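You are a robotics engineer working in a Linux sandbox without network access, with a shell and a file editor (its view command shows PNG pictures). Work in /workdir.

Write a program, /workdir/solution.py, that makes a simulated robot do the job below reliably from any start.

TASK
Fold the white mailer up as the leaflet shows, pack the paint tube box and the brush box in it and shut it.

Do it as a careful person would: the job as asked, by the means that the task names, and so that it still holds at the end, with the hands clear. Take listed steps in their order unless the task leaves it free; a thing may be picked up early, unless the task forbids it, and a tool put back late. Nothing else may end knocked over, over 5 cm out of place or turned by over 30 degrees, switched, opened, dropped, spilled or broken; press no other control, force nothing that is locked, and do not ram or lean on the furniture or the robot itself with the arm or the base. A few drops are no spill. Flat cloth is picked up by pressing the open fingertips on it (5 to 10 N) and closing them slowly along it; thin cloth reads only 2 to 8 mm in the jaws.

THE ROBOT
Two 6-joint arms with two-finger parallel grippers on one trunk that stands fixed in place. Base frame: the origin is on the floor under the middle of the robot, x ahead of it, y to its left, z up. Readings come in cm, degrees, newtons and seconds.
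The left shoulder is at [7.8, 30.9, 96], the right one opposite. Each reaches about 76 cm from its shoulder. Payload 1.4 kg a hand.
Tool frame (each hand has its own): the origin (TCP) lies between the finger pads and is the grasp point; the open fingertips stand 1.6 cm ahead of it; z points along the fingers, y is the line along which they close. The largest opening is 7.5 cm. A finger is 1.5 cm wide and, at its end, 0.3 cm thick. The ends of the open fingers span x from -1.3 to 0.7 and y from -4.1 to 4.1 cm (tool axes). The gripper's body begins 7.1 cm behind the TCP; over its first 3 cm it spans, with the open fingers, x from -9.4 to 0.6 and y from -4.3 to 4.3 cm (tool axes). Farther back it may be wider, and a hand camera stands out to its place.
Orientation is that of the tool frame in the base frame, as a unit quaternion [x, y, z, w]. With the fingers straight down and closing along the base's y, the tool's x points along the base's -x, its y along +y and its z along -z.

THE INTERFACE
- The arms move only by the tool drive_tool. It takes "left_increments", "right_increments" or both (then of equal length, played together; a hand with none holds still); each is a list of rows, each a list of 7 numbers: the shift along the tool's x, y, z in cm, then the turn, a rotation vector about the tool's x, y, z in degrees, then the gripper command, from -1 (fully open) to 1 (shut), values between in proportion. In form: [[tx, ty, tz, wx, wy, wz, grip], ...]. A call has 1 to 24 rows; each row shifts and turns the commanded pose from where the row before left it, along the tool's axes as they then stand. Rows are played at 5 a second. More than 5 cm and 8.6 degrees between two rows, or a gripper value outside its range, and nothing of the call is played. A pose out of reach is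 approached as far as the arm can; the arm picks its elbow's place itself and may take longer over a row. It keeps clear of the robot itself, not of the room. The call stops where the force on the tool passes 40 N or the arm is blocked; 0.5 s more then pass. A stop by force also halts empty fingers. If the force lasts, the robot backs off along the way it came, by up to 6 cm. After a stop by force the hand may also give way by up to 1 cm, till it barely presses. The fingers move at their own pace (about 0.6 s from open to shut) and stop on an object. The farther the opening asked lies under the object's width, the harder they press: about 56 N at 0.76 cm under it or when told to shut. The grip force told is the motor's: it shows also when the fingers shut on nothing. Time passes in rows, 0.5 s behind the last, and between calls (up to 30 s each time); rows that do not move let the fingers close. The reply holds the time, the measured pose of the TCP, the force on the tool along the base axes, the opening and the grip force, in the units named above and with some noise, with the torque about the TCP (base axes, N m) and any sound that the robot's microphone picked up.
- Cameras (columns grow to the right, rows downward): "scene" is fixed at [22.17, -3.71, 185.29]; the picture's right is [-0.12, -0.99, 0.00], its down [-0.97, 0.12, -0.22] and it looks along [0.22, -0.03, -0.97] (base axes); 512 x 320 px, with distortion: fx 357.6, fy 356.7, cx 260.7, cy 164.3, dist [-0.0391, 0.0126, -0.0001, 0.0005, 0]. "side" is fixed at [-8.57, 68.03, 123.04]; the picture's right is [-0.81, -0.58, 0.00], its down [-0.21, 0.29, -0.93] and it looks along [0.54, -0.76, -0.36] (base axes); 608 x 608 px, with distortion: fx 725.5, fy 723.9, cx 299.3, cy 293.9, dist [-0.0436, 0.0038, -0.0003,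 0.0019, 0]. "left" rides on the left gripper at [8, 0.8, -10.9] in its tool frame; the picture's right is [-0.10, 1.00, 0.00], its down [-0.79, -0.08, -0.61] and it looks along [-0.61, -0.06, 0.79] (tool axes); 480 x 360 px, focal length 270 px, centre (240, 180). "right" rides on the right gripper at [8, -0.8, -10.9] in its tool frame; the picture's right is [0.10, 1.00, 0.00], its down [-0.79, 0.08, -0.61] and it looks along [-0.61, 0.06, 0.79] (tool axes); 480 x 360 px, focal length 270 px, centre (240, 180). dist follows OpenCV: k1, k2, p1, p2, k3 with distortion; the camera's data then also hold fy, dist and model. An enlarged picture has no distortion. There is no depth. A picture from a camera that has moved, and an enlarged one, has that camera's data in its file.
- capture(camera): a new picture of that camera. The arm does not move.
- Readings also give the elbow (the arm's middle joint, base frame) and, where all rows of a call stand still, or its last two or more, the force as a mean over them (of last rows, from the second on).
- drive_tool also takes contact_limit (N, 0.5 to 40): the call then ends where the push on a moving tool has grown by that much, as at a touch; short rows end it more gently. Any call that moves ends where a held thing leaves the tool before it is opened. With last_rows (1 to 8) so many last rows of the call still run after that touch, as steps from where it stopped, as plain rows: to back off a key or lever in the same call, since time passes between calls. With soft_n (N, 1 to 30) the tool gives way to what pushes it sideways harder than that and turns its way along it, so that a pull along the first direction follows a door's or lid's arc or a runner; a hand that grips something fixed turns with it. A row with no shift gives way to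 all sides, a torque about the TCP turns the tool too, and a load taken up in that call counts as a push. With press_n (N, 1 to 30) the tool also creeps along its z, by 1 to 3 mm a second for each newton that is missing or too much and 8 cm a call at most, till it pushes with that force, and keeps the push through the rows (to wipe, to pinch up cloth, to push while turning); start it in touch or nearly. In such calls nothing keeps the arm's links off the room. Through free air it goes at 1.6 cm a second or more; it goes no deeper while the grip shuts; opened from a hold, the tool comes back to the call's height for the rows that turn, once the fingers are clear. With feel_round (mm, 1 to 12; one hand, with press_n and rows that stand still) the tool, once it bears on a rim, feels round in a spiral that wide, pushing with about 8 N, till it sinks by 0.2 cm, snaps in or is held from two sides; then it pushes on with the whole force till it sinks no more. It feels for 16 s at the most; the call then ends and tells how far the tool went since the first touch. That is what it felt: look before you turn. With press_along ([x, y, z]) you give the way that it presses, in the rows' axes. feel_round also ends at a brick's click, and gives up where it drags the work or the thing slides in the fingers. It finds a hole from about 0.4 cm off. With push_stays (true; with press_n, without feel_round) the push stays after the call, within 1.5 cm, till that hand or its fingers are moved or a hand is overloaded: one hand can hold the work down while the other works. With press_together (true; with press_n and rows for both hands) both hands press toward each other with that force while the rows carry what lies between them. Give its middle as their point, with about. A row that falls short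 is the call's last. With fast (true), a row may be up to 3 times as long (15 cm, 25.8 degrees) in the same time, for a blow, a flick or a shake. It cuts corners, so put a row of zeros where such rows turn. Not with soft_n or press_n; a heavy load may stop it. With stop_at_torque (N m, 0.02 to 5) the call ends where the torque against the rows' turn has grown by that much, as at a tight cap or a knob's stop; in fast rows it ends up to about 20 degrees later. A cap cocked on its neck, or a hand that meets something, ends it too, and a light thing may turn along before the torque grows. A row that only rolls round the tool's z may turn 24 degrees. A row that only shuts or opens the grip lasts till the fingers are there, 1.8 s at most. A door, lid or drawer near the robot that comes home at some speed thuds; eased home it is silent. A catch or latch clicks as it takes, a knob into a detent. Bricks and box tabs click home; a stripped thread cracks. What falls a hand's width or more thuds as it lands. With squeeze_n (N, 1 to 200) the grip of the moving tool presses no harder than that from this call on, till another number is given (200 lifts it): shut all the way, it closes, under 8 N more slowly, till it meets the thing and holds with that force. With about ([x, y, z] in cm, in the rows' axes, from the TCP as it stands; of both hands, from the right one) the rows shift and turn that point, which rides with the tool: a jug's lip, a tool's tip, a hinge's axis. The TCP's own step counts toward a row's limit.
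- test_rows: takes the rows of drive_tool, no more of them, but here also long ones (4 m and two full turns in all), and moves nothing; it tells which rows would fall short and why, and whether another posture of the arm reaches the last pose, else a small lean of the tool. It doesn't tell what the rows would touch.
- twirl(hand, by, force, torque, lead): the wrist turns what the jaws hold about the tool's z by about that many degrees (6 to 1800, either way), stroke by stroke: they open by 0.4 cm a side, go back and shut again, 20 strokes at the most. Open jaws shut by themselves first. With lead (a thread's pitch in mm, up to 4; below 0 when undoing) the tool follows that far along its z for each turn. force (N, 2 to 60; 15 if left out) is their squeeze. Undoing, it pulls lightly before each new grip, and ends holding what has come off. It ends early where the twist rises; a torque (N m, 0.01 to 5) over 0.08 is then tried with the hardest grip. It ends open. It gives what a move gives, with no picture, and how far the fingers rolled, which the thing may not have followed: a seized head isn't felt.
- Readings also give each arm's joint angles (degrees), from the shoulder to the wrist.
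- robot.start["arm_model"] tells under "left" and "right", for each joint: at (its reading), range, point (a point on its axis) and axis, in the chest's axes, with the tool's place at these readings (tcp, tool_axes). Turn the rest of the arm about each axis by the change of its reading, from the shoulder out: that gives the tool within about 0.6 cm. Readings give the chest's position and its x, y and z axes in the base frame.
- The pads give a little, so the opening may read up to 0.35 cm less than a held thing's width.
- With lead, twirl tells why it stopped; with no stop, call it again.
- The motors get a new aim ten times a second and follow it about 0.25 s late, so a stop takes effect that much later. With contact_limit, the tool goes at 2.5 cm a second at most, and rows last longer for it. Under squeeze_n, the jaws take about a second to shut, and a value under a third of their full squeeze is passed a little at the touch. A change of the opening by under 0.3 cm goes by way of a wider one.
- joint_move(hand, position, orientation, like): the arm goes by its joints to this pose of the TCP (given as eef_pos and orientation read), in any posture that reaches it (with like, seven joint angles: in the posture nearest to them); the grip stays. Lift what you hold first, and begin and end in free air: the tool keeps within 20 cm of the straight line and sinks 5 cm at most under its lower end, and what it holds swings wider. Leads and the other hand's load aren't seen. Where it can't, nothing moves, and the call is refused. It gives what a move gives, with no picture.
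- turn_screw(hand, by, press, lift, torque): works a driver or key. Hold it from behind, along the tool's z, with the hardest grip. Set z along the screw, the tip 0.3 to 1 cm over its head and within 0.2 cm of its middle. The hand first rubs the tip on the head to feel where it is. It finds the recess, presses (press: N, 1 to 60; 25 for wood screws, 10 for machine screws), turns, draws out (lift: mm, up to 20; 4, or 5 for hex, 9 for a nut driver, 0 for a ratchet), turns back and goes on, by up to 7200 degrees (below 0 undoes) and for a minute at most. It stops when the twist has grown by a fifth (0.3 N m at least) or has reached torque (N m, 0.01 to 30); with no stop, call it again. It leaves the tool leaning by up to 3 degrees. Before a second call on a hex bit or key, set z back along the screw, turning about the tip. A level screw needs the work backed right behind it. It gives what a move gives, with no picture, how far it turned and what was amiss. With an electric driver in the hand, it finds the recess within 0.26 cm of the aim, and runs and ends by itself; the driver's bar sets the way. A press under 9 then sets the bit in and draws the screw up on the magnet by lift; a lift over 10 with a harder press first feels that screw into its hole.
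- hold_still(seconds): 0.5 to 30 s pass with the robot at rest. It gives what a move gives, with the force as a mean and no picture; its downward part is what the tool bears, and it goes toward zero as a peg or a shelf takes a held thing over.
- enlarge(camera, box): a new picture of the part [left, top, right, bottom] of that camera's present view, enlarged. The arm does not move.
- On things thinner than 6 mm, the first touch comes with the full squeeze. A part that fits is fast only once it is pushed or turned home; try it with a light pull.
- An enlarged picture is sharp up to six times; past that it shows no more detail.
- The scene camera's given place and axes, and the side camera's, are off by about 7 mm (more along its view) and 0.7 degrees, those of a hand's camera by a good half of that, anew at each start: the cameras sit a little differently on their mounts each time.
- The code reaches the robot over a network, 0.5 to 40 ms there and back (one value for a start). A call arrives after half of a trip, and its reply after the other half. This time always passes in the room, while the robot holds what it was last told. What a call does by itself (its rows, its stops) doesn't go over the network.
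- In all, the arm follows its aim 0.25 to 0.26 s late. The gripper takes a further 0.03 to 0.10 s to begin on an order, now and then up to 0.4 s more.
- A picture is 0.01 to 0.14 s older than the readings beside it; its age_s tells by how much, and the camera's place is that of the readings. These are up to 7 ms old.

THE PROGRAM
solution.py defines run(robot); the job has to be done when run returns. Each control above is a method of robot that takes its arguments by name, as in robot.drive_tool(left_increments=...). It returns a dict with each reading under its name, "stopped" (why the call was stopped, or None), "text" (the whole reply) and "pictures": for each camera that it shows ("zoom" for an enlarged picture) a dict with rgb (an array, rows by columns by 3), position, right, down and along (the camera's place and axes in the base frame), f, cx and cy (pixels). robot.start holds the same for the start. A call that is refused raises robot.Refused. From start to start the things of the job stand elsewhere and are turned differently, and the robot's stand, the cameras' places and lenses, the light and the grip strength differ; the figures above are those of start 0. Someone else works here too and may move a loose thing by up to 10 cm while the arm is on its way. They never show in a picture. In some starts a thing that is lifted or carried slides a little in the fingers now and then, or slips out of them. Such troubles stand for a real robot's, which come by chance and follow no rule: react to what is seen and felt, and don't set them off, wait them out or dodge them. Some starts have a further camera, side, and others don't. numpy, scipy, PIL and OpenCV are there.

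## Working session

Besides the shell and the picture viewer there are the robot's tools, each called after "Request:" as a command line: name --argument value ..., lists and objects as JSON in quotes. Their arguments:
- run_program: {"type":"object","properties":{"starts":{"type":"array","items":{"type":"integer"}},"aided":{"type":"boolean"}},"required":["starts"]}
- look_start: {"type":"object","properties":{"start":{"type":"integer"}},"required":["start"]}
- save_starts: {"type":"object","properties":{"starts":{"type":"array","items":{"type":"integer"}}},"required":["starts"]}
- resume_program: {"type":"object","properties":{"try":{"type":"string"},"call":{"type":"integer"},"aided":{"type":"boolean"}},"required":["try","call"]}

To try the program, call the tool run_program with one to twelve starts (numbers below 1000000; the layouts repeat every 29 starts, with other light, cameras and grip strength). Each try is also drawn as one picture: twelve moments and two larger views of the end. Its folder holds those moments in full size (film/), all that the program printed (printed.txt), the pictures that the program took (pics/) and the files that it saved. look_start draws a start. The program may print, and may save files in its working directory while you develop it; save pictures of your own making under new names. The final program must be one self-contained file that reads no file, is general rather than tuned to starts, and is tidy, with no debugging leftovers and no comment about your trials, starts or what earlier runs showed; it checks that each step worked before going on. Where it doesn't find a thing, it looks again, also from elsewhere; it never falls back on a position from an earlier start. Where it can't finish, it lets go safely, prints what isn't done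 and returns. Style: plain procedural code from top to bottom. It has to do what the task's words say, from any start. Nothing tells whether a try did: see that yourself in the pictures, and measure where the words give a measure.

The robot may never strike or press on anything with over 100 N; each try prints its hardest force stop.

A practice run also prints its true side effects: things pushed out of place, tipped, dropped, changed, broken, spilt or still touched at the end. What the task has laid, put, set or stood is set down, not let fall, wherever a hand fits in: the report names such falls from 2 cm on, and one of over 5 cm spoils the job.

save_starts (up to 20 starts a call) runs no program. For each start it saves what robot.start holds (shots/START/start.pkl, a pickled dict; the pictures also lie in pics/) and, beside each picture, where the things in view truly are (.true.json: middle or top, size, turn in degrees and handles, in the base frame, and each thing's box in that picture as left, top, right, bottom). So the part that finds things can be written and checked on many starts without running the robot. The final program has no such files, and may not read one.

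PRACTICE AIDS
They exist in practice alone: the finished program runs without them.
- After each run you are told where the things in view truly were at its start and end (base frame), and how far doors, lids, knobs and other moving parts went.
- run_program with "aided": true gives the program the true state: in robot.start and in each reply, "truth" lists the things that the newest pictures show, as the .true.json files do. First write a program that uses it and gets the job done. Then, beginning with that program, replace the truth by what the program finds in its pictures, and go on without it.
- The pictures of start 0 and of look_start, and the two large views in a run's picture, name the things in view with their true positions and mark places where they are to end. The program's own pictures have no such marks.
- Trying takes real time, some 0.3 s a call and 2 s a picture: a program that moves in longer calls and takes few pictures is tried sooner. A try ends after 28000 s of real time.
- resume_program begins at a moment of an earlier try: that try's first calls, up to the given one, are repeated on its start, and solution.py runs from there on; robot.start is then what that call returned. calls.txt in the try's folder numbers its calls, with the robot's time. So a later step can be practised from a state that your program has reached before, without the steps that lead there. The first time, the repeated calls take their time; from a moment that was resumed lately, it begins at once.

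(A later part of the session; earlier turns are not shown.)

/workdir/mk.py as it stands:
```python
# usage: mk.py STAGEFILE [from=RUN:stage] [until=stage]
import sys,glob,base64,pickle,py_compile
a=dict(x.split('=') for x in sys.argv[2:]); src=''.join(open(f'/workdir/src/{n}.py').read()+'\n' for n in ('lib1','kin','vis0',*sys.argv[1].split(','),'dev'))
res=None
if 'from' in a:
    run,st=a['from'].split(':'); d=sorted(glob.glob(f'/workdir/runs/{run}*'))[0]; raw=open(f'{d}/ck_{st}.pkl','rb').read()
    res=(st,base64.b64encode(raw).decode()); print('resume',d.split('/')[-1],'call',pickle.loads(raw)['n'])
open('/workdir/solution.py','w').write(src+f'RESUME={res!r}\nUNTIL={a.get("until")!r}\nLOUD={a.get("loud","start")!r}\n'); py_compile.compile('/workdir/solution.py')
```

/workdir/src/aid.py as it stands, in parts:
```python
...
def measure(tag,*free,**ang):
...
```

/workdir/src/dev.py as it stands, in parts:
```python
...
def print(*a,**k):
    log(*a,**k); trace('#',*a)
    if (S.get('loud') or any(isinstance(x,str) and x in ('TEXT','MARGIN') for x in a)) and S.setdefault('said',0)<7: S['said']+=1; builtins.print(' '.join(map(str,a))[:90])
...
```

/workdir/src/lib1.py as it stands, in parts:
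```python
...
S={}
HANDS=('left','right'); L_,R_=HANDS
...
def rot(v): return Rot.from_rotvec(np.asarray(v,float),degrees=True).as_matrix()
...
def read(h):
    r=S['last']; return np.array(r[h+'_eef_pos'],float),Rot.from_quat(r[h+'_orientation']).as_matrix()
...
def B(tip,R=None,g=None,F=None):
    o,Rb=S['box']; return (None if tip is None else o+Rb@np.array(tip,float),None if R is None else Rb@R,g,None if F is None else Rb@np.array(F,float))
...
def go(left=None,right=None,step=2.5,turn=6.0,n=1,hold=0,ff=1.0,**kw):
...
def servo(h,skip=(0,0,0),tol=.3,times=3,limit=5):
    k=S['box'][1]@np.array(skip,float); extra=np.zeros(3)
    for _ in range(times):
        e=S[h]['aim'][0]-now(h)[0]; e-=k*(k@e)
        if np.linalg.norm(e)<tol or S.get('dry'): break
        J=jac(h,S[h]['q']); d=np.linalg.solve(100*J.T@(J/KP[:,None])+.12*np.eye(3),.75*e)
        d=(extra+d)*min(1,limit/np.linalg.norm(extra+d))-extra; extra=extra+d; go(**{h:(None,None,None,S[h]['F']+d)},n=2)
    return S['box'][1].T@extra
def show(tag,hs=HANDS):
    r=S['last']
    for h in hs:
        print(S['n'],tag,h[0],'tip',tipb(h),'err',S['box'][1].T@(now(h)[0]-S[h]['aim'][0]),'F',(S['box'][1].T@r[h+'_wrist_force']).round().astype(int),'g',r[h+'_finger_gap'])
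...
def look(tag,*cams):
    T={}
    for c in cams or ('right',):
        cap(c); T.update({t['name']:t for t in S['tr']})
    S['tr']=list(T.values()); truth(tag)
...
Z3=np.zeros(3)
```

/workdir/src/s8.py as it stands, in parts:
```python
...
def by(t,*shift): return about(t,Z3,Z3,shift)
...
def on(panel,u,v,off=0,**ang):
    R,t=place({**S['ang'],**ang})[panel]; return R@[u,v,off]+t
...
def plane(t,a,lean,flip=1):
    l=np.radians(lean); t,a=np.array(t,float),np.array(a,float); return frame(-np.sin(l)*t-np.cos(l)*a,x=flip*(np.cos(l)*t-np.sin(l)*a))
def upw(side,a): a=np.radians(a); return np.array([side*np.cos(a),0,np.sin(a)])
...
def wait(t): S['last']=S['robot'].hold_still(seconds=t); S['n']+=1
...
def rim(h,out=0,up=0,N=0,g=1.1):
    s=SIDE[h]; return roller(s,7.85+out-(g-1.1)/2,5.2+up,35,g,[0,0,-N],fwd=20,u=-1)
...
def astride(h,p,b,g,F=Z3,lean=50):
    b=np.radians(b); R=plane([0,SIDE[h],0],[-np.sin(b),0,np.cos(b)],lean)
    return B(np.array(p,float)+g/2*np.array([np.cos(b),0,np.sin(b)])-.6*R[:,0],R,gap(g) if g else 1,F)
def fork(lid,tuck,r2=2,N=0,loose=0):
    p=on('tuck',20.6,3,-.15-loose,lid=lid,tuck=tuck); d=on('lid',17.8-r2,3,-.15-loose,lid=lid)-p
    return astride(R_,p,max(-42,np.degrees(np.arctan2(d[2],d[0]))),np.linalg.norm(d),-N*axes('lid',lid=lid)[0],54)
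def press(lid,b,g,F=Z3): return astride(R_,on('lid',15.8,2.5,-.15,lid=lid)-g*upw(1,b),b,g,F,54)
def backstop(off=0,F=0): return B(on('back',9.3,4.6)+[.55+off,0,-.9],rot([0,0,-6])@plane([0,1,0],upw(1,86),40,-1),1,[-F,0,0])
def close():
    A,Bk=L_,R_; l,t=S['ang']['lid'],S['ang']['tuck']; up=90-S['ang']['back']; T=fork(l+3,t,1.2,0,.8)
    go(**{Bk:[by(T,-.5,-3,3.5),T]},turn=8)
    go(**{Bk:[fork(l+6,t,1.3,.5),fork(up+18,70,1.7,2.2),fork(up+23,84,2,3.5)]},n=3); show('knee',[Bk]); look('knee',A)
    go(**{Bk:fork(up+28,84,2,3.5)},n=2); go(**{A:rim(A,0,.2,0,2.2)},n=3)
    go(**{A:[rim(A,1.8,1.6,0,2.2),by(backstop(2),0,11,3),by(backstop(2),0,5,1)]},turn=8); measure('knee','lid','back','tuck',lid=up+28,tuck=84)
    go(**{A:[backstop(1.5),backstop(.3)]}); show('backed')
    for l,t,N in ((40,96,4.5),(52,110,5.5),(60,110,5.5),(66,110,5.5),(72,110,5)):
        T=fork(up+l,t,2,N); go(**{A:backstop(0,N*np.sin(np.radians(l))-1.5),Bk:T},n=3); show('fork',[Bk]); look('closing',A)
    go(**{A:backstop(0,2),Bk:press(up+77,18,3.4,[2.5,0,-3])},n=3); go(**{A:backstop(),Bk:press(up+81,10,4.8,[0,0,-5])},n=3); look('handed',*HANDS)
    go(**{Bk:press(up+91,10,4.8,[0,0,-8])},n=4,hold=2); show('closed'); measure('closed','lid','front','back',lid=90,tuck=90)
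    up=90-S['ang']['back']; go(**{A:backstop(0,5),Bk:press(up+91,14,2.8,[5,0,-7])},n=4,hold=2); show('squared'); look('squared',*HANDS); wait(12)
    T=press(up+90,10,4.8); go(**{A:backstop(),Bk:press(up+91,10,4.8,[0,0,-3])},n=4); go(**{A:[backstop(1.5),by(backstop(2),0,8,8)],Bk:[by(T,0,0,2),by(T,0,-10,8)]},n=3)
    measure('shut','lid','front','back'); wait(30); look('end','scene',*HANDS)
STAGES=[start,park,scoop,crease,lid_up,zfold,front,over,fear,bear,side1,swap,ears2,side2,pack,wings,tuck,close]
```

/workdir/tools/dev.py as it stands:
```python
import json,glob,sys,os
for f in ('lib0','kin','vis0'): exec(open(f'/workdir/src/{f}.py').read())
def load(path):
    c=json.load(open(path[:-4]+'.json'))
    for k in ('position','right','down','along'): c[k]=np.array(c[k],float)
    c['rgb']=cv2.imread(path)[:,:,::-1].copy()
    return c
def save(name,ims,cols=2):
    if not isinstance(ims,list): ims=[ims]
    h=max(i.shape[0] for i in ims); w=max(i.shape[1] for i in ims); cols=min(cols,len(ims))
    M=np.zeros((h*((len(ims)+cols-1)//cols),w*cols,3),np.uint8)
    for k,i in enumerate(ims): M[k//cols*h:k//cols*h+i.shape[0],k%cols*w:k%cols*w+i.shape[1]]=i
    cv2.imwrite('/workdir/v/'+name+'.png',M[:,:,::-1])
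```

```bash
cd /workdir && cat src/lib1.py src/aid.py src/dev.py src/kin.py
```

```text
import time, pickle, re
import numpy as np, cv2
from scipy.spatial.transform import Rotation as Rot
np.set_printoptions(precision=1,suppress=True,linewidth=200)
S={}
HANDS=('left','right'); L_,R_=HANDS
SIDE={'left':1,'right':-1}
TIP=np.array([0.0,0,1.45])
LAG_UP=np.array([.29,.58,.52,.42,.38,.42]); LAG_DOWN=np.array([.29,.95,.55,.42,.4,.38])
def unit(v):
    v=np.asarray(v,float); return v/np.linalg.norm(v)
def rot(v): return Rot.from_rotvec(np.asarray(v,float),degrees=True).as_matrix()
def rvec(R): return Rot.from_matrix(R).as_rotvec(degrees=True)
def frame(z,x=None,y=None):
    z=unit(z)
    if y is None: y=np.cross(z,x)
    x=unit(np.cross(y,z)); return np.stack([x,np.cross(z,x),z],1)
def ori(az,tilt,xaz):
    a,b=np.radians([az,xaz])
    return rot(np.array([np.sin(a),-np.cos(a),0])*tilt)@frame([0,0,-1],x=[np.cos(b),np.sin(b),0])
def read(h):
    r=S['last']; return np.array(r[h+'_eef_pos'],float),Rot.from_quat(r[h+'_orientation']).as_matrix()
def true_pose(h,q,cal=None):
    cal=S[h]['cal'] if cal is None else cal
    p,R=fk(h,q+cal[:6]); R=R@rot(cal[9:12]); return p+cal[6:9]+R@TIP,R
def joints_for(h,tip,R):
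    cal=S[h]['cal']; q,m=ik(h,tip-R@TIP-cal[6:9],R@rot(-cal[9:12])); q=q-cal[:6]
    return q,min(m,(q-LIM[:,0]).min(),(LIM[:,1]-q).min())
def now(h): return true_pose(h,ik(h,*read(h))[0])
def tob(p,R=None):
    o,Rb=S['box']; return Rb.T@(p-o) if R is None else (Rb.T@(p-o),Rb.T@R)
def tipb(h): return tob(now(h)[0])
def rebase(h):
    H=S[h]; H['cmd']=read(h); H['aim']=now(h); H['q']=ik(h,*read(h))[0]; H['lead']=np.zeros(6); H['F']=np.zeros(3)
def begin(robot):
    S['robot']=robot; S['last']=robot.start; S['n']=0
    for h in HANDS:
        S[h]={'cal':np.zeros(12),'shots':[],'g':1-2*robot.start[h+'_finger_gap']/7.5 if .3<robot.start[h+'_finger_gap']<7.3 else (-1. if robot.start[h+'_finger_gap']>7 else 1.)}; rebase(h)
def gap(x): return float(np.clip(1-2*x/7.5,-1,1))
def B(tip,R=None,g=None,F=None):
    o,Rb=S['box']; return (None if tip is None else o+Rb@np.array(tip,float),None if R is None else Rb@R,g,None if F is None else Rb@np.array(F,float))
KP=np.array([80,80,80,10,10,10.])
def jac(h,q):
    p,R=fk(h,q); J=[]
    for d in np.eye(6)*.01:
        p2,R2=fk(h,q+d); J.append((p2+R2@TIP-p-R@TIP)/np.radians(.01)/100)
    return np.array(J)
def go(left=None,right=None,step=2.5,turn=6.0,n=1,hold=0,ff=1.0,**kw):
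    T={h:(t if isinstance(t,list) else [t]) for h,t in (('left',left),('right',right)) if t is not None}
    K=max(len(t) for t in T.values()); way={h:[] for h in T}; cur={h:(*S[h]['aim'],S[h]['g'],S[h]['F']) for h in T}
    for k in range(K):
        N=n; nxt={}
        for h,t in T.items():
            t=t[min(k,len(t)-1)]; t=tuple(t)+(None,)*(4-len(t))
            nxt[h]=[a if b is None else b for a,b in zip(cur[h],t)]
            N=max(N,int(np.ceil(np.linalg.norm(nxt[h][0]-cur[h][0])/step+np.linalg.norm(nxt[h][3]-cur[h][3])/3-1e-6)),int(np.ceil(np.linalg.norm(rvec(cur[h][1].T@nxt[h][1]))/turn-1e-6)))
        for h in T:
            p,R,g,F=cur[h]; w=rvec(R.T@nxt[h][1])
            way[h]+=[(p+(nxt[h][0]-p)*f,R@rot(w*f),nxt[h][2],F+(nxt[h][3]-F)*f) for f in np.arange(1,N+1)/N]
        cur=nxt
    poses={}
    for h in T:
        H=S[h]; poses[h]=[(*H['cmd'],H['g'])]; worst=99
        q=ik(h,*read(h))[0]; H['lead']=np.clip(H['lead']+H['q']-q,-LAG_DOWN,LAG_UP); H['q']=q
        for tip,R,g,F in way[h]+[way[h][-1]]*hold:
            q,m=joints_for(h,tip,R); d=q-H['q']; worst=min(worst,m)
            H['lead']=np.clip(H['lead']+d*6,-LAG_DOWN*ff,LAG_UP*ff); H['q']=q
            poses[h].append((*fk(h,q+H['lead']+(np.degrees(jac(h,q)@F/KP) if F.any() else 0)),g))
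        if worst<1: print('MARGIN',h,worst,q)
        if worst<-25 and not S.get('dry'): raise RuntimeError('out of reach')
        H['cmd']=poses[h][-1][:2]; H['aim']=(tip,R); H['g']=g; H['F']=F
    start={h:P[0][:2] for h,P in poses.items()}; at=1; heard=''; count=len(poses[h]); stops=0
    while at<count:
        rows={h:[] for h in poses}; index=[]
        for i in range(at,count):
            d={h:(start[h][1].T@(P[i][0]-start[h][0]),rvec(start[h][1].T@P[i][1])) for h,P in poses.items()}
            N=1+int(max(max(np.linalg.norm(t)/4.9,np.linalg.norm(w)/8.5) for t,w in d.values()))
            if stops and not index: N=min(24,4*N)
            if len(index)+N>24: break
            for h,(t,w) in d.items(): rows[h]+=[[*map(float,rot(-w*k/N)@t/N),*map(float,w/N),float(poses[h][i][2])] for k in range(N)]; start[h]=poses[h][i][:2]
            index+=[i]*N
        r=S['last']=S['robot'].drive_tool(**{h+'_increments':rows[h] for h in rows},**kw); S['n']+=1; at=index[-1]+1; heard+=r['text']
        odd=[l for l in r['text'].split('\n') if not l.startswith(('clock','left_','right_','chest','truth','left joints allow','right joints allow','stops so far'))]
        if odd: print(S['n'],'TEXT' if 'click' not in odd[0] else '',[o[:110] for o in odd])
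        if r['stopped']:
            stops+=1; show('STOP'); print('STOP cmd',[np.linalg.norm(start[h][0]-read(h)[0]) for h in start]); look('stop',*HANDS)
            if stops>1:
                for h in HANDS: rebase(h)
                break
            at=index[int(re.search(r'row (\d+)',r['stopped'])[1])-1]; start={h:read(h) for h in HANDS}
            for h in HANDS: poses.setdefault(h,[(*S[h]['cmd'],S[h]['g'])]*count)
        elif 'out of reach' in r['text']:
            for h in T:
                try: S['last']=S['robot'].joint_move(hand=h,position=list(r[h+'_eef_pos']),orientation=list(r[h+'_orientation'])); S['n']+=1; rebase(h); S[h]['cmd']=(np.array(r[h+'_eef_pos']),Rot.from_quat(r[h+'_orientation']).as_matrix())
                except S['robot'].Refused as e: print('TEXT',e); rebase(h)
            break
    if not S.get('dry'): trace(S['n'],*['%s %s e%s F%s g%.2f'%(h[0],tipb(h),S['box'][1].T@(now(h)[0]-S[h]['aim'][0]),(S['box'][1].T@r[h+'_wrist_force']).round().astype(int),r[h+'_finger_gap']) for h in HANDS])
    return heard
def servo(h,skip=(0,0,0),tol=.3,times=3,limit=5):
    k=S['box'][1]@np.array(skip,float); extra=np.zeros(3)
    for _ in range(times):
        e=S[h]['aim'][0]-now(h)[0]; e-=k*(k@e)
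        if np.linalg.norm(e)<tol or S.get('dry'): break
        J=jac(h,S[h]['q']); d=np.linalg.solve(100*J.T@(J/KP[:,None])+.12*np.eye(3),.75*e)
        d=(extra+d)*min(1,limit/np.linalg.norm(extra+d))-extra; extra=extra+d; go(**{h:(None,None,None,S[h]['F']+d)},n=2)
    return S['box'][1].T@extra
def show(tag,hs=HANDS):
    r=S['last']
    for h in hs:
        print(S['n'],tag,h[0],'tip',tipb(h),'err',S['box'][1].T@(now(h)[0]-S[h]['aim'][0]),'F',(S['box'][1].T@r[h+'_wrist_force']).round().astype(int),'g',r[h+'_finger_gap'])
def cap(c):
    S['n']+=1; r=S['robot'].capture(camera=c); S['tr']=r.get('truth',[]); return r['pictures'][c]
SHORT={'right ':'R','left ':'L','front ear':'fe','back ear':'be','outer wall':'out','inner wall':'in','wall top':'top',' wall':'','lid wing':'wing'}
def truth(tag,T=None):
    T=S['tr'] if T is None else T; s=' '.join(f"{t['name'][13:]}={t['now']:.0f}" for t in sorted(T,key=lambda t:t['name']) if 'now' in t and abs(t['now'])>=2.5)
    for a,b in SHORT.items(): s=s.replace(a,b)
    print(S['n'],tag,s,*['@%s %s %s y%d t%d'%(*t['centre'],t['yaw']+90,t['tilt']) for t in T if t['name']=='white mailer'])
def look(tag,*cams):
    T={}
    for c in cams or ('right',):
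        cap(c); T.update({t['name']:t for t in S['tr']})
    S['tr']=list(T.values()); truth(tag)
def thing(name):
    t=[t for t in S['tr'] if t['name']==name]
    if not t: cap('scene'); t=[t for t in S['tr'] if t['name']==name]
    return t[0]
def true_box():
    if S.get("dry"): return
    t=thing('white mailer'); S['box']=(np.array([*t['centre'][:2],74]),rot([0,0,t['yaw']+90]))
def proj(c,P):
    d=np.asarray(P,float)-c['position']
    z=d@c['along']; x=d@c['right']/z; y=d@c['down']/z
    if c.get('dist') is not None:
        k1,k2,p1,p2,k3=c['dist']; r=x*x+y*y; g=1+k1*r+k2*r*r+k3*r**3
        x,y=x*g+2*p1*x*y+p2*(r+2*x*x), y*g+p1*(r+2*y*y)+2*p2*x*y
    return np.stack([c['f']*x+c['cx'],c.get('fy',c['f'])*y+c['cy']],-1)
def zoom(cam,P,rad):
    c=S.setdefault('cam_'+cam,None) or cap(cam); S['cam_'+cam]=c
    q=proj(c,P); w=rad*c['f']/((np.array(P)-c['position'])@c['along']); H,W=c['rgb'].shape[:2]
    wx=w*W/H
    b=[int(max(0,q[0]-wx)),int(max(0,q[1]-w)),int(min(W,q[0]+wx)),int(min(H,q[1]+w))]
    S['n']+=1; r=S['robot'].enlarge(camera=cam,box=b); S['tr']=r.get('truth',[])
    return r['pictures']['zoom']
def shot(h):
    c=cap(h); c['read']=read(h); c['q']=ik(h,*read(h))[0]; c['hand']=h; return c
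def seat(c):
    h=c['hand']; p,R=c['read']; tip,Rt=true_pose(h,c['q']); d=dict(c,tip=tip,R=Rt)
    d['position']=tip+Rt@(R.T@(c['position']-p)+S[h]['mount']-TIP)
    for k in ('right','down','along'): d[k]=Rt@R.T@c[k]
    return d
def calib(c,ang={},names=None):
    o,Rb=S['box']; h=c['hand']; c=seat(c); tip,R=c['tip'],c['R']; H=S[h]
    x,cc,q,m=fit_cam(cam_in(c,o,Rb),ang,tob(tip),names)
    H['shots'].append((c['q'],tip+Rb@x[:3],rot(Rb@x[3:])@R))
    def res(cal):
        e=[cal/([1.5]*6+[1.]*3+[.5]*3)]
        for qq,p,R in H['shots']:
            p2,R2=true_pose(h,qq,cal); e+=[(p2-p)/.1,rvec(R2@R.T)/.25]
        return np.concatenate(e)
    H['cal']=least_squares(res,H['cal']).x; H['aim']=true_pose(h,H['q'])
    print('calib',h,x,q[:2])
BULK=np.array([[9,0,-12],[.6,4.3,-8],[.6,-4.3,-8],[-9.4,4.3,-8],[-9.4,-4.3,-8],[-4.45,0,-13],[-4.45,0,-17]])
def room(h,tip,R):
    q,m=joints_for(h,tip,R); P=tip+(BULK-TIP)@R.T
    return min(m/3,(np.hypot(np.maximum(P[:,0]-13,0),np.maximum(np.abs(P[:,2]-90.5)-1.5,0))-[2,0,0,0,0,3.5,3.5]).min())
def easy(h,t):
    tip,R=t[:2]; e=unit([*(tip[:2]-[6,30*SIDE[h]]),0]); best=None
    for a in sorted(range(-30,46,3),key=abs):
        Q=rot(np.cross(e,[0,0,1])*a)@R; m=room(h,tip,Q)
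        if best is None or m>best[0]: best=(m,Q)
        if m>2.5: break
    return (tip,best[1],*t[2:])
Z3=np.zeros(3)
NAMES={'front wall':'front','back wall':'back','lid':'lid','tuck flap':'tuck'}
for _n,_w in (('L','left'),('R','right')):
    NAMES.update({_w+' '+a:b+_n for a,b in (('front ear','fear'),('back ear','bear'),('outer wall','outer'),('wall top','top'),('inner wall','inner'),('lid wing','wing'))})
def packed(c): return dict(c,rgb=cv2.imencode('.png',c['rgb'])[1])
def gather(cams,centre,rad=17):
    C={};T={}
    for c in cams:
        if c=='scene': S['cam_scene']=S['robot'].start['pictures']['scene'] if 'cam_scene' not in S else S['cam_scene']; C[c]=zoom('scene',centre,rad)
        else: C[c]=shot(c)
        T.update({t['name']:t for t in S['tr']})
    S['tr']=list(T.values()); return C
def dump(tag,C,**k):
    pickle.dump(dict(k,tag=tag,C={n:packed(c) for n,c in C.items()},truth=S['tr'],box=S['box'],ang=dict(S['ang']),hands={h:dict(cal=S[h]['cal'],mount=S[h].get('mount'),q=ik(h,*read(h))[0],gap=S['last'][h+'_finger_gap']) for h in HANDS}),open('d%03d_%s.pkl'%(S['n'],tag),'wb'))
def measure(tag,*free,**ang):
    S['ang'].update(ang)
    if S.get('dry'): return
    C=gather((*HANDS,'scene'),S['box'][0]+S['box'][1]@[3,0,3]); T={t['name']:t for t in S['tr']}
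    dump(tag,C,free=free); truth(tag); true_box()
    for t in S['tr']:
        if NAMES.get(t['name'][13:]) in free: S['ang'][NAMES[t['name'][13:]]]=t['now']
    T={NAMES.get(t['name'][13:]):t for t in S['tr']}
    if 'lid' in free and 'lid' not in T and {'wingL','wingR'}&set(T):
        fit=lambda x:np.concatenate([on(k,13.6,8.9*s,lid=x[0],**{k:T[k]['now']})-tob(np.array(T[k]['centre'])) for k,s in (('wingL',1),('wingR',-1)) if k in T])
        S['ang']['lid']=least_squares(fit,[20.]).x[0]; print('lid from wings',S['ang']['lid'])
    if S.get('holder'): retake(S['holder'])
def find_item(h,tag):
    name=ITEMS[h][0]
    if S.get('dry'): t=thing(name); return S['item'].setdefault(h,(np.array(t['centre'][:2]),(t['yaw']+90)%180-90,True))
    if tag=='first': S['tr']=S['robot'].start['truth']
    else:
        C=gather((h,),None); S['n']+=1
        r=S['robot'].capture(camera='scene') if tag=='lost' else None
        if r: C['scene']=r['pictures']['scene']; S['tr']+=r['truth']
        dump('item_'+tag,C,hand=h,prior=S['item'][h]); S['n']-=not r
    t=thing(name); S['item'][h]=(np.array(t['centre'][:2]),(t['yaw']+90)%180-90,t['tilt']>45); return S['item'][h]
def start():
    S['tr']=S['robot'].start['truth']; true_box(); S['ang']={}; S['item']={}; C={h:[] for h in HANDS}; o=S['box'][0]; S['home']=o.copy(); S['s']=1 if o[1]>2 else -1
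    go(**{h:(np.array([np.clip(now(h)[0][0],26,34),22.*s,97]),ori(0,0,180),-1) for h,s in SIDE.items()},step=4,turn=8)
    for k,(tip,a) in enumerate((([0,11.5,9],(90,15,130)),([0,12,6.5],(70,28,80)),([0,14,7],(90,40,150)))):
        go(**{h:easy(h,(B(np.array(tip)*[1,s,1])[0],ori(-a[0]*s,a[1],a[2]*s),-1)) for h,s in SIDE.items()},step=3.5,turn=8)
        if k==0 and not S.get('dry'): dump('start',gather(('scene',),o+S['box'][1]@[6,0,0],24),scene=packed(S['robot'].start['pictures']['scene']))
        for h in HANDS: C[h].append(shot(h))
    if S.get('dry'): return
    dump('calib',{h+str(k):c for h in HANDS for k,c in enumerate(C[h])})
    for h in HANDS:
        c=C[h][0]; m=mount(dict(c,rgb=np.max([c['rgb'] for c in C[h]],0)),*c['read']); print('mount',h,m); S[h]['mount']=m[0]
        for c in C[h]: calib(c)
import builtins
def log(*a,**k): builtins.print(*a,**k,file=open('log.txt','a'))
def trace(*a): builtins.print(*a,file=open('trace.txt','a'))
def print(*a,**k):
    log(*a,**k); trace('#',*a)
    if (S.get('loud') or any(isinstance(x,str) and x in ('TEXT','MARGIN') for x in a)) and S.setdefault('said',0)<7: S['said']+=1; builtins.print(' '.join(map(str,a))[:90])
def checkpoint(name):
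    keep={k:v for k,v in S.items() if k not in ('robot','last','tr') and not k.startswith('cam_')}
    pickle.dump(keep,open('ck_%s.pkl'%name,'wb')); log('== %s at call %d, t=%.0f'%(name,S['n'],S['last']['clock']))
def run(robot):
    begin(robot); todo=STAGES
    if RESUME:
        import base64
        S.update(pickle.loads(base64.b64decode(RESUME[1]))); S['tr']=robot.start.get('truth',[])
        todo=STAGES[[f.__name__ for f in STAGES].index(RESUME[0])+1:]
    for f in todo:
        if f.__name__==LOUD: S['loud']=True
        try: f()
        except Exception as e:
            import traceback; log(traceback.format_exc()); builtins.print('FAILED',f.__name__,repr(e)); return
        checkpoint(f.__name__)
        if f.__name__==UNTIL: break
LIM=np.array([[-148,173],[-88,118],[2,175],[-88,88],[2,178],[-118,118]],float)
def ik(h,p,R):
    s=1 if h=='left' else -1
    W=np.asarray(p,float)-4.45*R[:,0]-16.62*R[:,2]-[6,30*s,96]
    yaw=np.arctan2(W[1],W[0]); e=np.array([np.cos(yaw),np.sin(yaw),0]); n=np.array([-e[1],e[0],0])
    z=R[:,2]; a=np.arctan2(z@e,z[2])%(2*np.pi); d=np.sin(a)*e+[0,0,np.cos(a)]
    r,hh=(W-7.4*d)@e-2.0,(W-7.4*d)[2]
    L=np.hypot(r,hh); c=(L*L-26.4**2-25.22**2)/(2*26.4*25.22)
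    el=np.arccos(np.clip(c,-1,1))
    q2=np.arctan2(r,hh)-np.arctan2(25.22*np.sin(el),26.4+25.22*np.cos(el))
    q4=np.degrees(el)+13.77; q2=np.degrees(q2)
    x0=np.cross(n,d); q7=np.degrees(np.arctan2(R[:,0]@np.cross(z,x0),R[:,0]@x0))
    q=np.array([-s*np.degrees(yaw),q2,q4,np.degrees(a)-q2-q4,90+s*np.degrees(np.arcsin(z@n)),-s*q7])
    m=min((q-LIM[:,0]).min(),(LIM[:,1]-q).min(),(51.62-L)*10)
    return q,m
def fk(h,q):
    s=1 if h=='left' else -1
    yaw=np.radians(-s*q[0]); e=np.array([np.cos(yaw),np.sin(yaw),0]); n=np.array([-e[1],e[0],0])
    way=lambda a:np.sin(np.radians(a))*e+[0,0,np.cos(np.radians(a))]
    d=way(q[1]+q[2]+q[3]); W=np.array([6,30*s,96])+2*e+26.4*way(q[1])+25.22*way(q[1]+q[2]-13.77)+7.4*d
    b=np.radians(s*(q[4]-90)); z=np.cos(b)*d+np.sin(b)*n
    x=rot(-s*q[5]*z)@np.cross(n,d); R=np.stack([x,np.cross(z,x),z],1)
    return W+4.45*x+16.62*z,R
```

```bash
cd /workdir && ls runs/057_start11/pics | tail -42 | grep png | tr '\n' ' '; echo; ls runs/057_start11/film; cat tools/mont.py; sed -n '/^316 /,$p' runs/057_start11/trace.txt | grep -v '^#' | cut -c1-170; cat tools/c7.py
```

```text
359_left.png 360_right.png 361_zoom.png 364_left.png 366_left.png 368_left.png 370_left.png 372_left.png 376_left.png 377_right.png 379_left.png 380_right.png 381_zoom.png 383_left.png 384_right.png 388_left.png 389_right.png 390_zoom.png 393_scene.png 394_left.png 395_right.png 
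00_0s.png
01_28s.png
02_45s.png
03_71s.png
04_99s.png
05_162s.png
06_200s.png
07_250s.png
08_314s.png
09_380s.png
10_449s.png
11_525s.png
import sys
from PIL import Image, ImageDraw
def mont(files,out,cols=3,scale=1.0,label=True):
    ims=[Image.open(f).convert('RGB') for f in files]
    ims=[i.resize((int(i.width*scale),int(i.height*scale)),Image.LANCZOS) for i in ims]
    w=max(i.width for i in ims);h=max(i.height for i in ims)
    rows=(len(ims)+cols-1)//cols
    M=Image.new('RGB',(w*cols,h*rows))
    for k,i in enumerate(ims):
        M.paste(i,((k%cols)*w,(k//cols)*h))
        if label:
            d=ImageDraw.Draw(M); t='/'.join(files[k].replace('/pics','').split('/')[-2:])[:-4]
            d.rectangle([(k%cols)*w,(k//cols)*h,(k%cols)*w+6*len(t)+4,(k//cols)*h+12],fill=(0,0,0))
            d.text(((k%cols)*w+2,(k//cols)*h),t,fill=(255,255,0))
    M.save(out)
if __name__=='__main__':
    mont(sys.argv[4:],sys.argv[1],int(sys.argv[2]),float(sys.argv[3]))
exec(open('/workdir/tools/c4.py').read().split("S['ang']={**TRAY,'wingL'")[0].replace('s6.py','s8.py'))
def ck(tag,ang,eye=None,**T):
    S['ang']={**TRAY,**ang}; o,Rb=S['box']
    r=check(tag,S['ang'],o[0],YAW,o[1],.9,**{h:(*tob(t[0],t[1]),max(.3,(1-t[2])*3.75)) for h,t in T.items()})
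    if eye: ims.append(render(*r,eye,at=(0,0,7),f=1000))
YAW=-5; carry(41,6,YAW)
for l,t,f in ((6,54,lambda:fork(9,54,1.2,0,.8)),(14,54,lambda:fork(14,54,1.3)),(26,84,lambda:fork(26,84)),(32,84,lambda:fork(32,84)),(56,110,lambda:fork(56,110)),(70,110,lambda:fork(70,110)),(76,110,lambda:fork(76,110)),(81,100,lambda:press(81,18,3.4)),(85,96,lambda:press(85,10,4.8)),(94,88,lambda:press(94,14,2.8))):
    ang={**TRAY,'back':86,'wingL':95,'wingR':95,'tuck':t,'lid':l}; S['ang']=ang
    ck('l%d'%l,ang,(-10,-60,12) if l in(76,94) else None,right=f(),left=rim(L_) if l<30 else backstop()); print('   gap %.2f'%((1-f()[2])*3.75))
save('a',ims)
```

View /workdir/runs/057_start11/film.png

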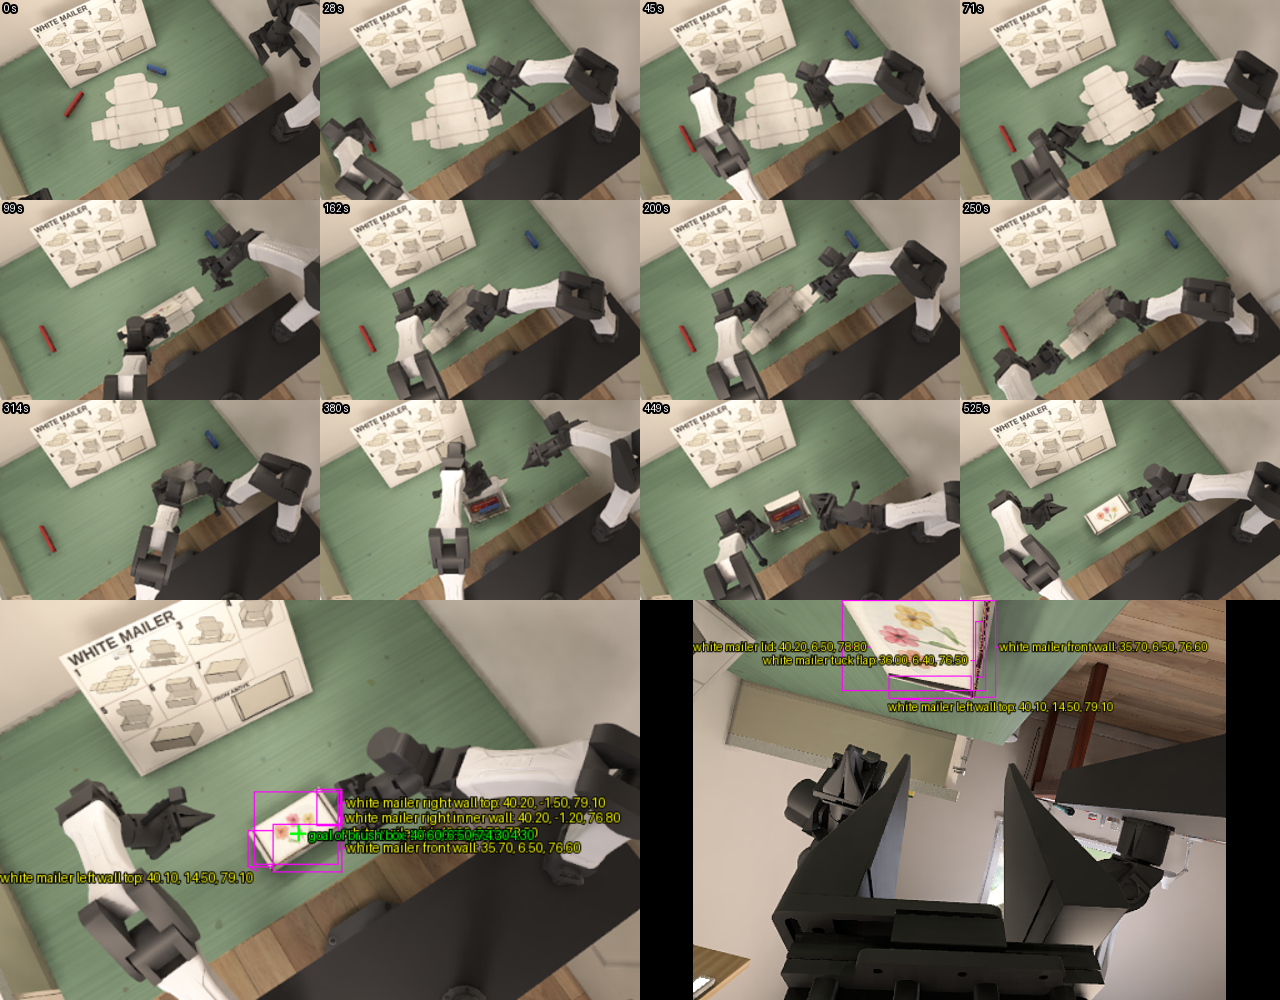

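```bash
cd /workdir && P=runs/057_start11/pics; python3 tools/mont.py v/a.png 4 0.66 $P/359_left.png $P/360_right.png $P/361_zoom.png $P/364_left.png $P/368_left.png $P/372_left.png $P/376_left.png $P/377_right.png $P/379_left.png $P/380_right.png $P/381_zoom.png $P/384_right.png; tail -52 runs/057_start11/trace.txt | grep -v '^#' | cut -c1-170
```

```text
308 l [-2.   9.   4.6] e[-1.   0.7 -0.3] F[-1  1  9] g1.16 r [ 5.9 -2.  16.1] e[0.1 0.  0.4] F[ 0 -1 -1] g5.04
309 l [-2.   9.   4.6] e[-1.   0.7 -0.3] F[ 0  1 10] g1.17 r [ 5.8 -1.9 16. ] e[0.  0.1 0.3] F[ 2 -1  1] g0.20
310 l [-2.   9.   4.6] e[-1.   0.7 -0.3] F[ 0  1 10] g1.17 r [ 7.7 -2.1 12.3] e[-0.  -0.1 -0.1] F[0 1 6] g0.20
312 l [-2.   9.   4.6] e[-1.   0.7 -0.3] F[-1  1  9] g1.17 r [ 2.1 -2.3 14.8] e[ 0.3 -0.3  0.2] F[0 0 1] g0.20
313 l [-2.   9.   4.6] e[-1.   0.7 -0.3] F[-1  1  9] g1.17 r [-2.1 -9.  19.9] e[0.  0.  0.2] F[ 1  1 -1] g3.01
317 l [-2.   9.1  4.6] e[-1.   0.7 -0.3] F[ 0  1 10] g1.17 r [ 3.6  3.3 14.4] e[-0.  -0.1 -0. ] F[-2 -1  0] g4.51
318 l [-2.   9.   4.6] e[-1.   0.6 -0.3] F[0 1 9] g1.17 r [ 1.4  3.3 12.1] e[ 0.8 -0.1  0. ] F[0 1 2] g3.77
320 l [-2.   9.   4.6] e[-1.   0.6 -0.3] F[-1  1  9] g1.17 r [ 1.   3.2 11.8] e[ 0.9 -0.1  0.1] F[-1  2  3] g3.77
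321 l [-1.8  9.   4.7] e[-0.8  0.8 -0.1] F[-1  2  1] g2.19 r [ 1.   3.3 11.8] e[ 0.9 -0.1  0.1] F[1 1 3] g3.82
322 l [7.1 9.7 5.5] e[-0.2  0.1  0.3] F[1 1 0] g0.01 r [ 0.9  3.3 11.8] e[ 0.9 -0.1  0.1] F[0 1 3] g3.79
326 l [4.9 4.7 4.4] e[-0.2  0.1  0.2] F[ 1 -1 -1] g0.01 r [ 0.9  3.4 11.8] e[ 0.9 -0.1  0.1] F[0 0 3] g3.79
327 l [4.6 4.7 4.3] e[-0.3  0.1  0.2] F[1 0 0] g0.01 r [-0.1  3.3 11.2] e[ 1.9 -0.1  1.3] F[0 1 3] g3.47
329 l [4.6 4.7 4.2] e[-0.3  0.1  0.1] F[1 0 1] g0.01 r [-0.5  3.1  9.9] e[ 2.  -0.2  1.6] F[-1  1  4] g3.10
331 l [4.6 4.7 4.2] e[-0.3  0.1  0.1] F[1 0 1] g0.01 r [-1.   3.1  8.9] e[ 1.9 -0.2  1.7] F[-1  0  5] g3.10
333 l [4.5 4.7 4.2] e[-0.3  0.1  0.1] F[1 0 2] g0.01 r [-1.2  3.1  8.3] e[ 2.  -0.2  1.8] F[-2  0  4] g3.09
335 l [4.5 4.7 4.2] e[-0.4  0.1  0.1] F[1 0 1] g0.01 r [-1.5  3.1  7.6] e[ 1.8 -0.2  1.9] F[-2 -1  4] g3.09
337 l [4.5 4.7 4.3] e[-0.4  0.1  0.2] F[0 1 1] g0.01 r [-1.8  3.3  7.9] e[2.1 0.4 1.8] F[-1  0  3] g3.42
338 l [4.6 4.7 4.2] e[-0.3  0.1  0. ] F[-1  1  2] g0.01 r [-2.9  3.3  7.3] e[1.7 0.4 1.5] F[ 0 -2  7] g4.85
341 l [4.6 4.7 4.2] e[-0.3  0.1  0. ] F[ 0 -1  0] g0.01 r [-4.5  3.   4.7] e[0.1 0.2 0.1] F[ 0 -1  8] g4.85
345 l [4.2 4.8 4.5] e[-0.6  0.2  0.3] F[4 0 0] g0.01 r [-3.1  2.6  5. ] e[ 0.6 -0.2 -0.3] F[-3  1  4] g2.77
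349 l [4.8 4.6 4.5] e[0.  0.  0.3] F[-1  1  0] g0.01 r [-4.5  2.7  5. ] e[ 0.2 -0.1 -0.1] F[-1  0  1] g4.81
350 l [ 6.8 12.9 12.4] e[-0.1  0.3  0.3] F[ 0  0 -1] g0.01 r [-4.6 -7.2 13.5] e[ 0.1 -0.   0.3] F[0 1 0] g4.81
```

View /workdir/v/a.png

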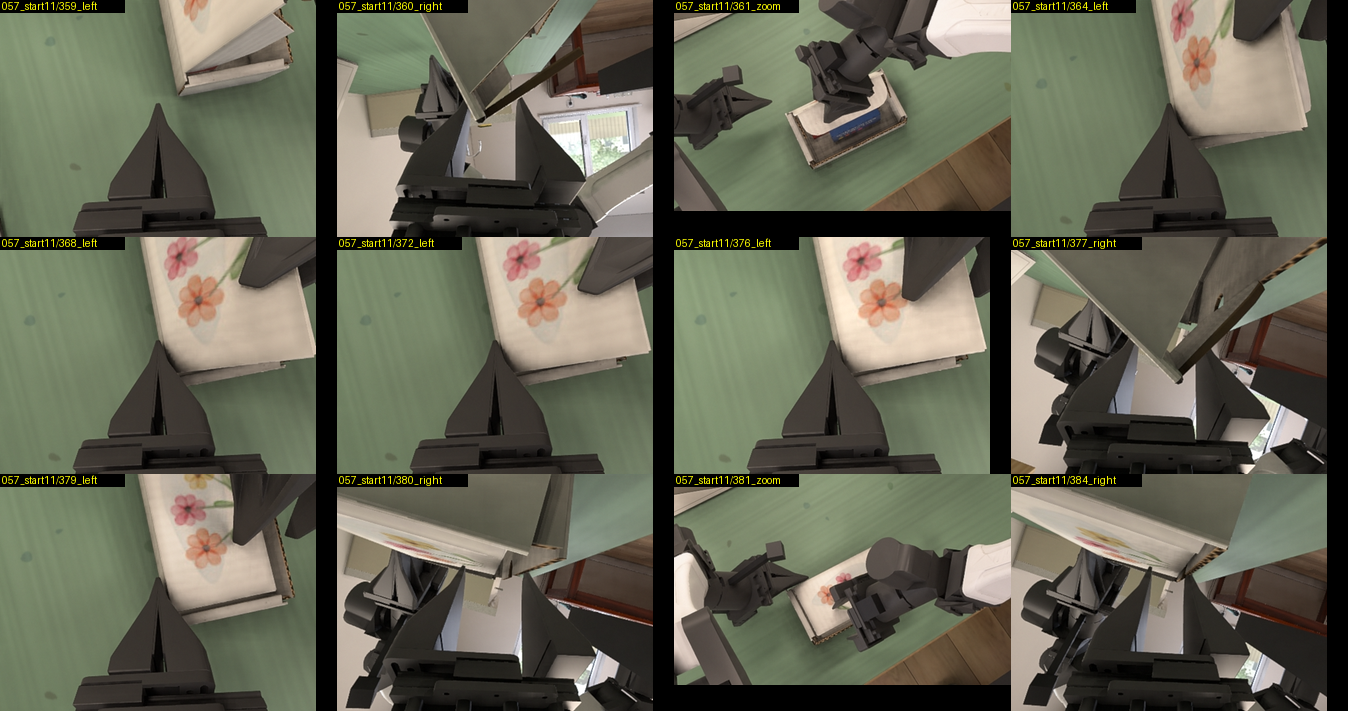

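```bash
cd /workdir && python3 - <<'E'
s=open('src/s8.py').read()
a=s.index('def fork('); 
s=s[:a]+'''def fork(lid,tuck,r2=2,N=0,loose=0):
    p=on('tuck',20.6,3,-.15-loose,lid=lid,tuck=tuck); d=on('lid',17.8-r2,3,-.15-loose,lid=lid)-p
    return astride(R_,p,max(-42,np.degrees(np.arctan2(d[2],d[0]))),np.linalg.norm(d),[0,0,-N],54)
def press(lid,b,g,F=Z3): return astride(R_,on('lid',15.8,2.5,-.15,lid=lid)-g*upw(1,b),b,g,F,54)
def backstop(off=0,F=0): return B(on('back',9.3,4.6)+[.55+off,0,-.9],rot([0,0,-6])@plane([0,1,0],upw(1,86),40,-1),1,[-F,0,0])
def plus(t,F): return (*t[:3],t[3]+S['box'][1]@F)
def close():
    A,Bk=L_,R_
    for k in range(3):
        l,t=S['ang']['lid'],S['ang']['tuck']
        if k==0:
            T=fork(l+3,t,1.2,0,.8); go(**{Bk:[by(T,-.5,-3,3.5),T]},turn=8); T=fork(l+6,t,1.3,.5); S['ang']['back']=91
            go(**{Bk:[T,fork(16,68,1.7,2),fork(22,80,2,3)]},n=3); show('knee',[Bk]); look('knee',A)
            go(**{A:rim(A,0,.2,0,2.2)},n=3); l,t=22,80
            go(**{A:[rim(A,1.8,1.6,0,2.2),by(backstop(2),0,11,3),by(backstop(2),0,5,1)]},turn=8); measure('knee'); go(**{A:[backstop(1.5),backstop(.3)]})
        else:
            T=fork(l,t,2,0,.8); go(**{A:[by(backstop(2),0,5,1),backstop(1.5),backstop(.3)],Bk:[by(T,-.5,-3,3.5),T]},turn=8)
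            go(**{Bk:[fork(l,t,2,1),fork(l,max(t,85),2,3)]},n=3)
        extra=np.zeros(3)
        for a,t,N in ((36,92,4),(48,102,5),(60,104,5),(72,104,5)):
            go(**{A:backstop(0,.5),Bk:plus(fork(max(a,l),t,2,N),extra)},n=3); extra=extra+servo(Bk,[0,1,0],.4,2,2.5); extra*=min(1,4/(np.linalg.norm(extra)+1e-9))
            show('fork %s'%extra,[Bk]); look('closing',A)
        go(**{Bk:press(78,18,3.4,[.5,0,-6])},n=4); look('handed',A); go(**{A:backstop(),Bk:press(84,10,4.8,[0,0,-6])},n=3); look('handed',A)
        go(**{Bk:press(91,10,4.8,[0,0,-8])},n=4,hold=2); show('closed'); measure('closed','lid','front',lid=91,tuck=89)
        if S['ang']['lid']>86:
            go(**{A:backstop(0,5),Bk:press(91,16,2.8,[5,0,-7])},n=4,hold=2); show('squared'); look('squared',*HANDS); wait(12)
        T=press(90,10,4.8); go(**{A:backstop(),Bk:press(91,10,4.8,[0,0,-3])},n=4)
        go(**{Bk:[press(80,10,4.8),press(70,10,5.5),by(press(60,10,6.5),0,-1,1.5),by(press(50,10,7),0,-4,5)]},n=3); go(**{A:[backstop(1.5),by(backstop(2),0,8,8)]},n=3); wait(10)
        measure('shut','lid','front','back','tuck')
        if S['ang']['lid']>86 or S.get('dry'): break
        print('TEXT','NOT SHUT')
    wait(30); look('end','scene',*HANDS)
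STAGES=[start,park,scoop,crease,lid_up,zfold,front,over,fear,bear,side1,swap,ears2,side2,pack,wings,tuck,close]
'''
open('src/s8.py','w').write(s)
E
python3 mk.py aid,s8 loud=none && python3 tools/dry.py 0 2 7 | tail
```

```text
start 0 [41.1 -4.9] rows 1405 calls 224
   side2:0 hh 1.4 wrists
start 2 [48.6  7.9] rows 1404 calls 224
   crease:4 table 0.3 r
   crease:6 table 0.3 r
start 7 [28.4  5. ] rows 1429 calls 230
   side2:0 hh 1.2 wrists
```

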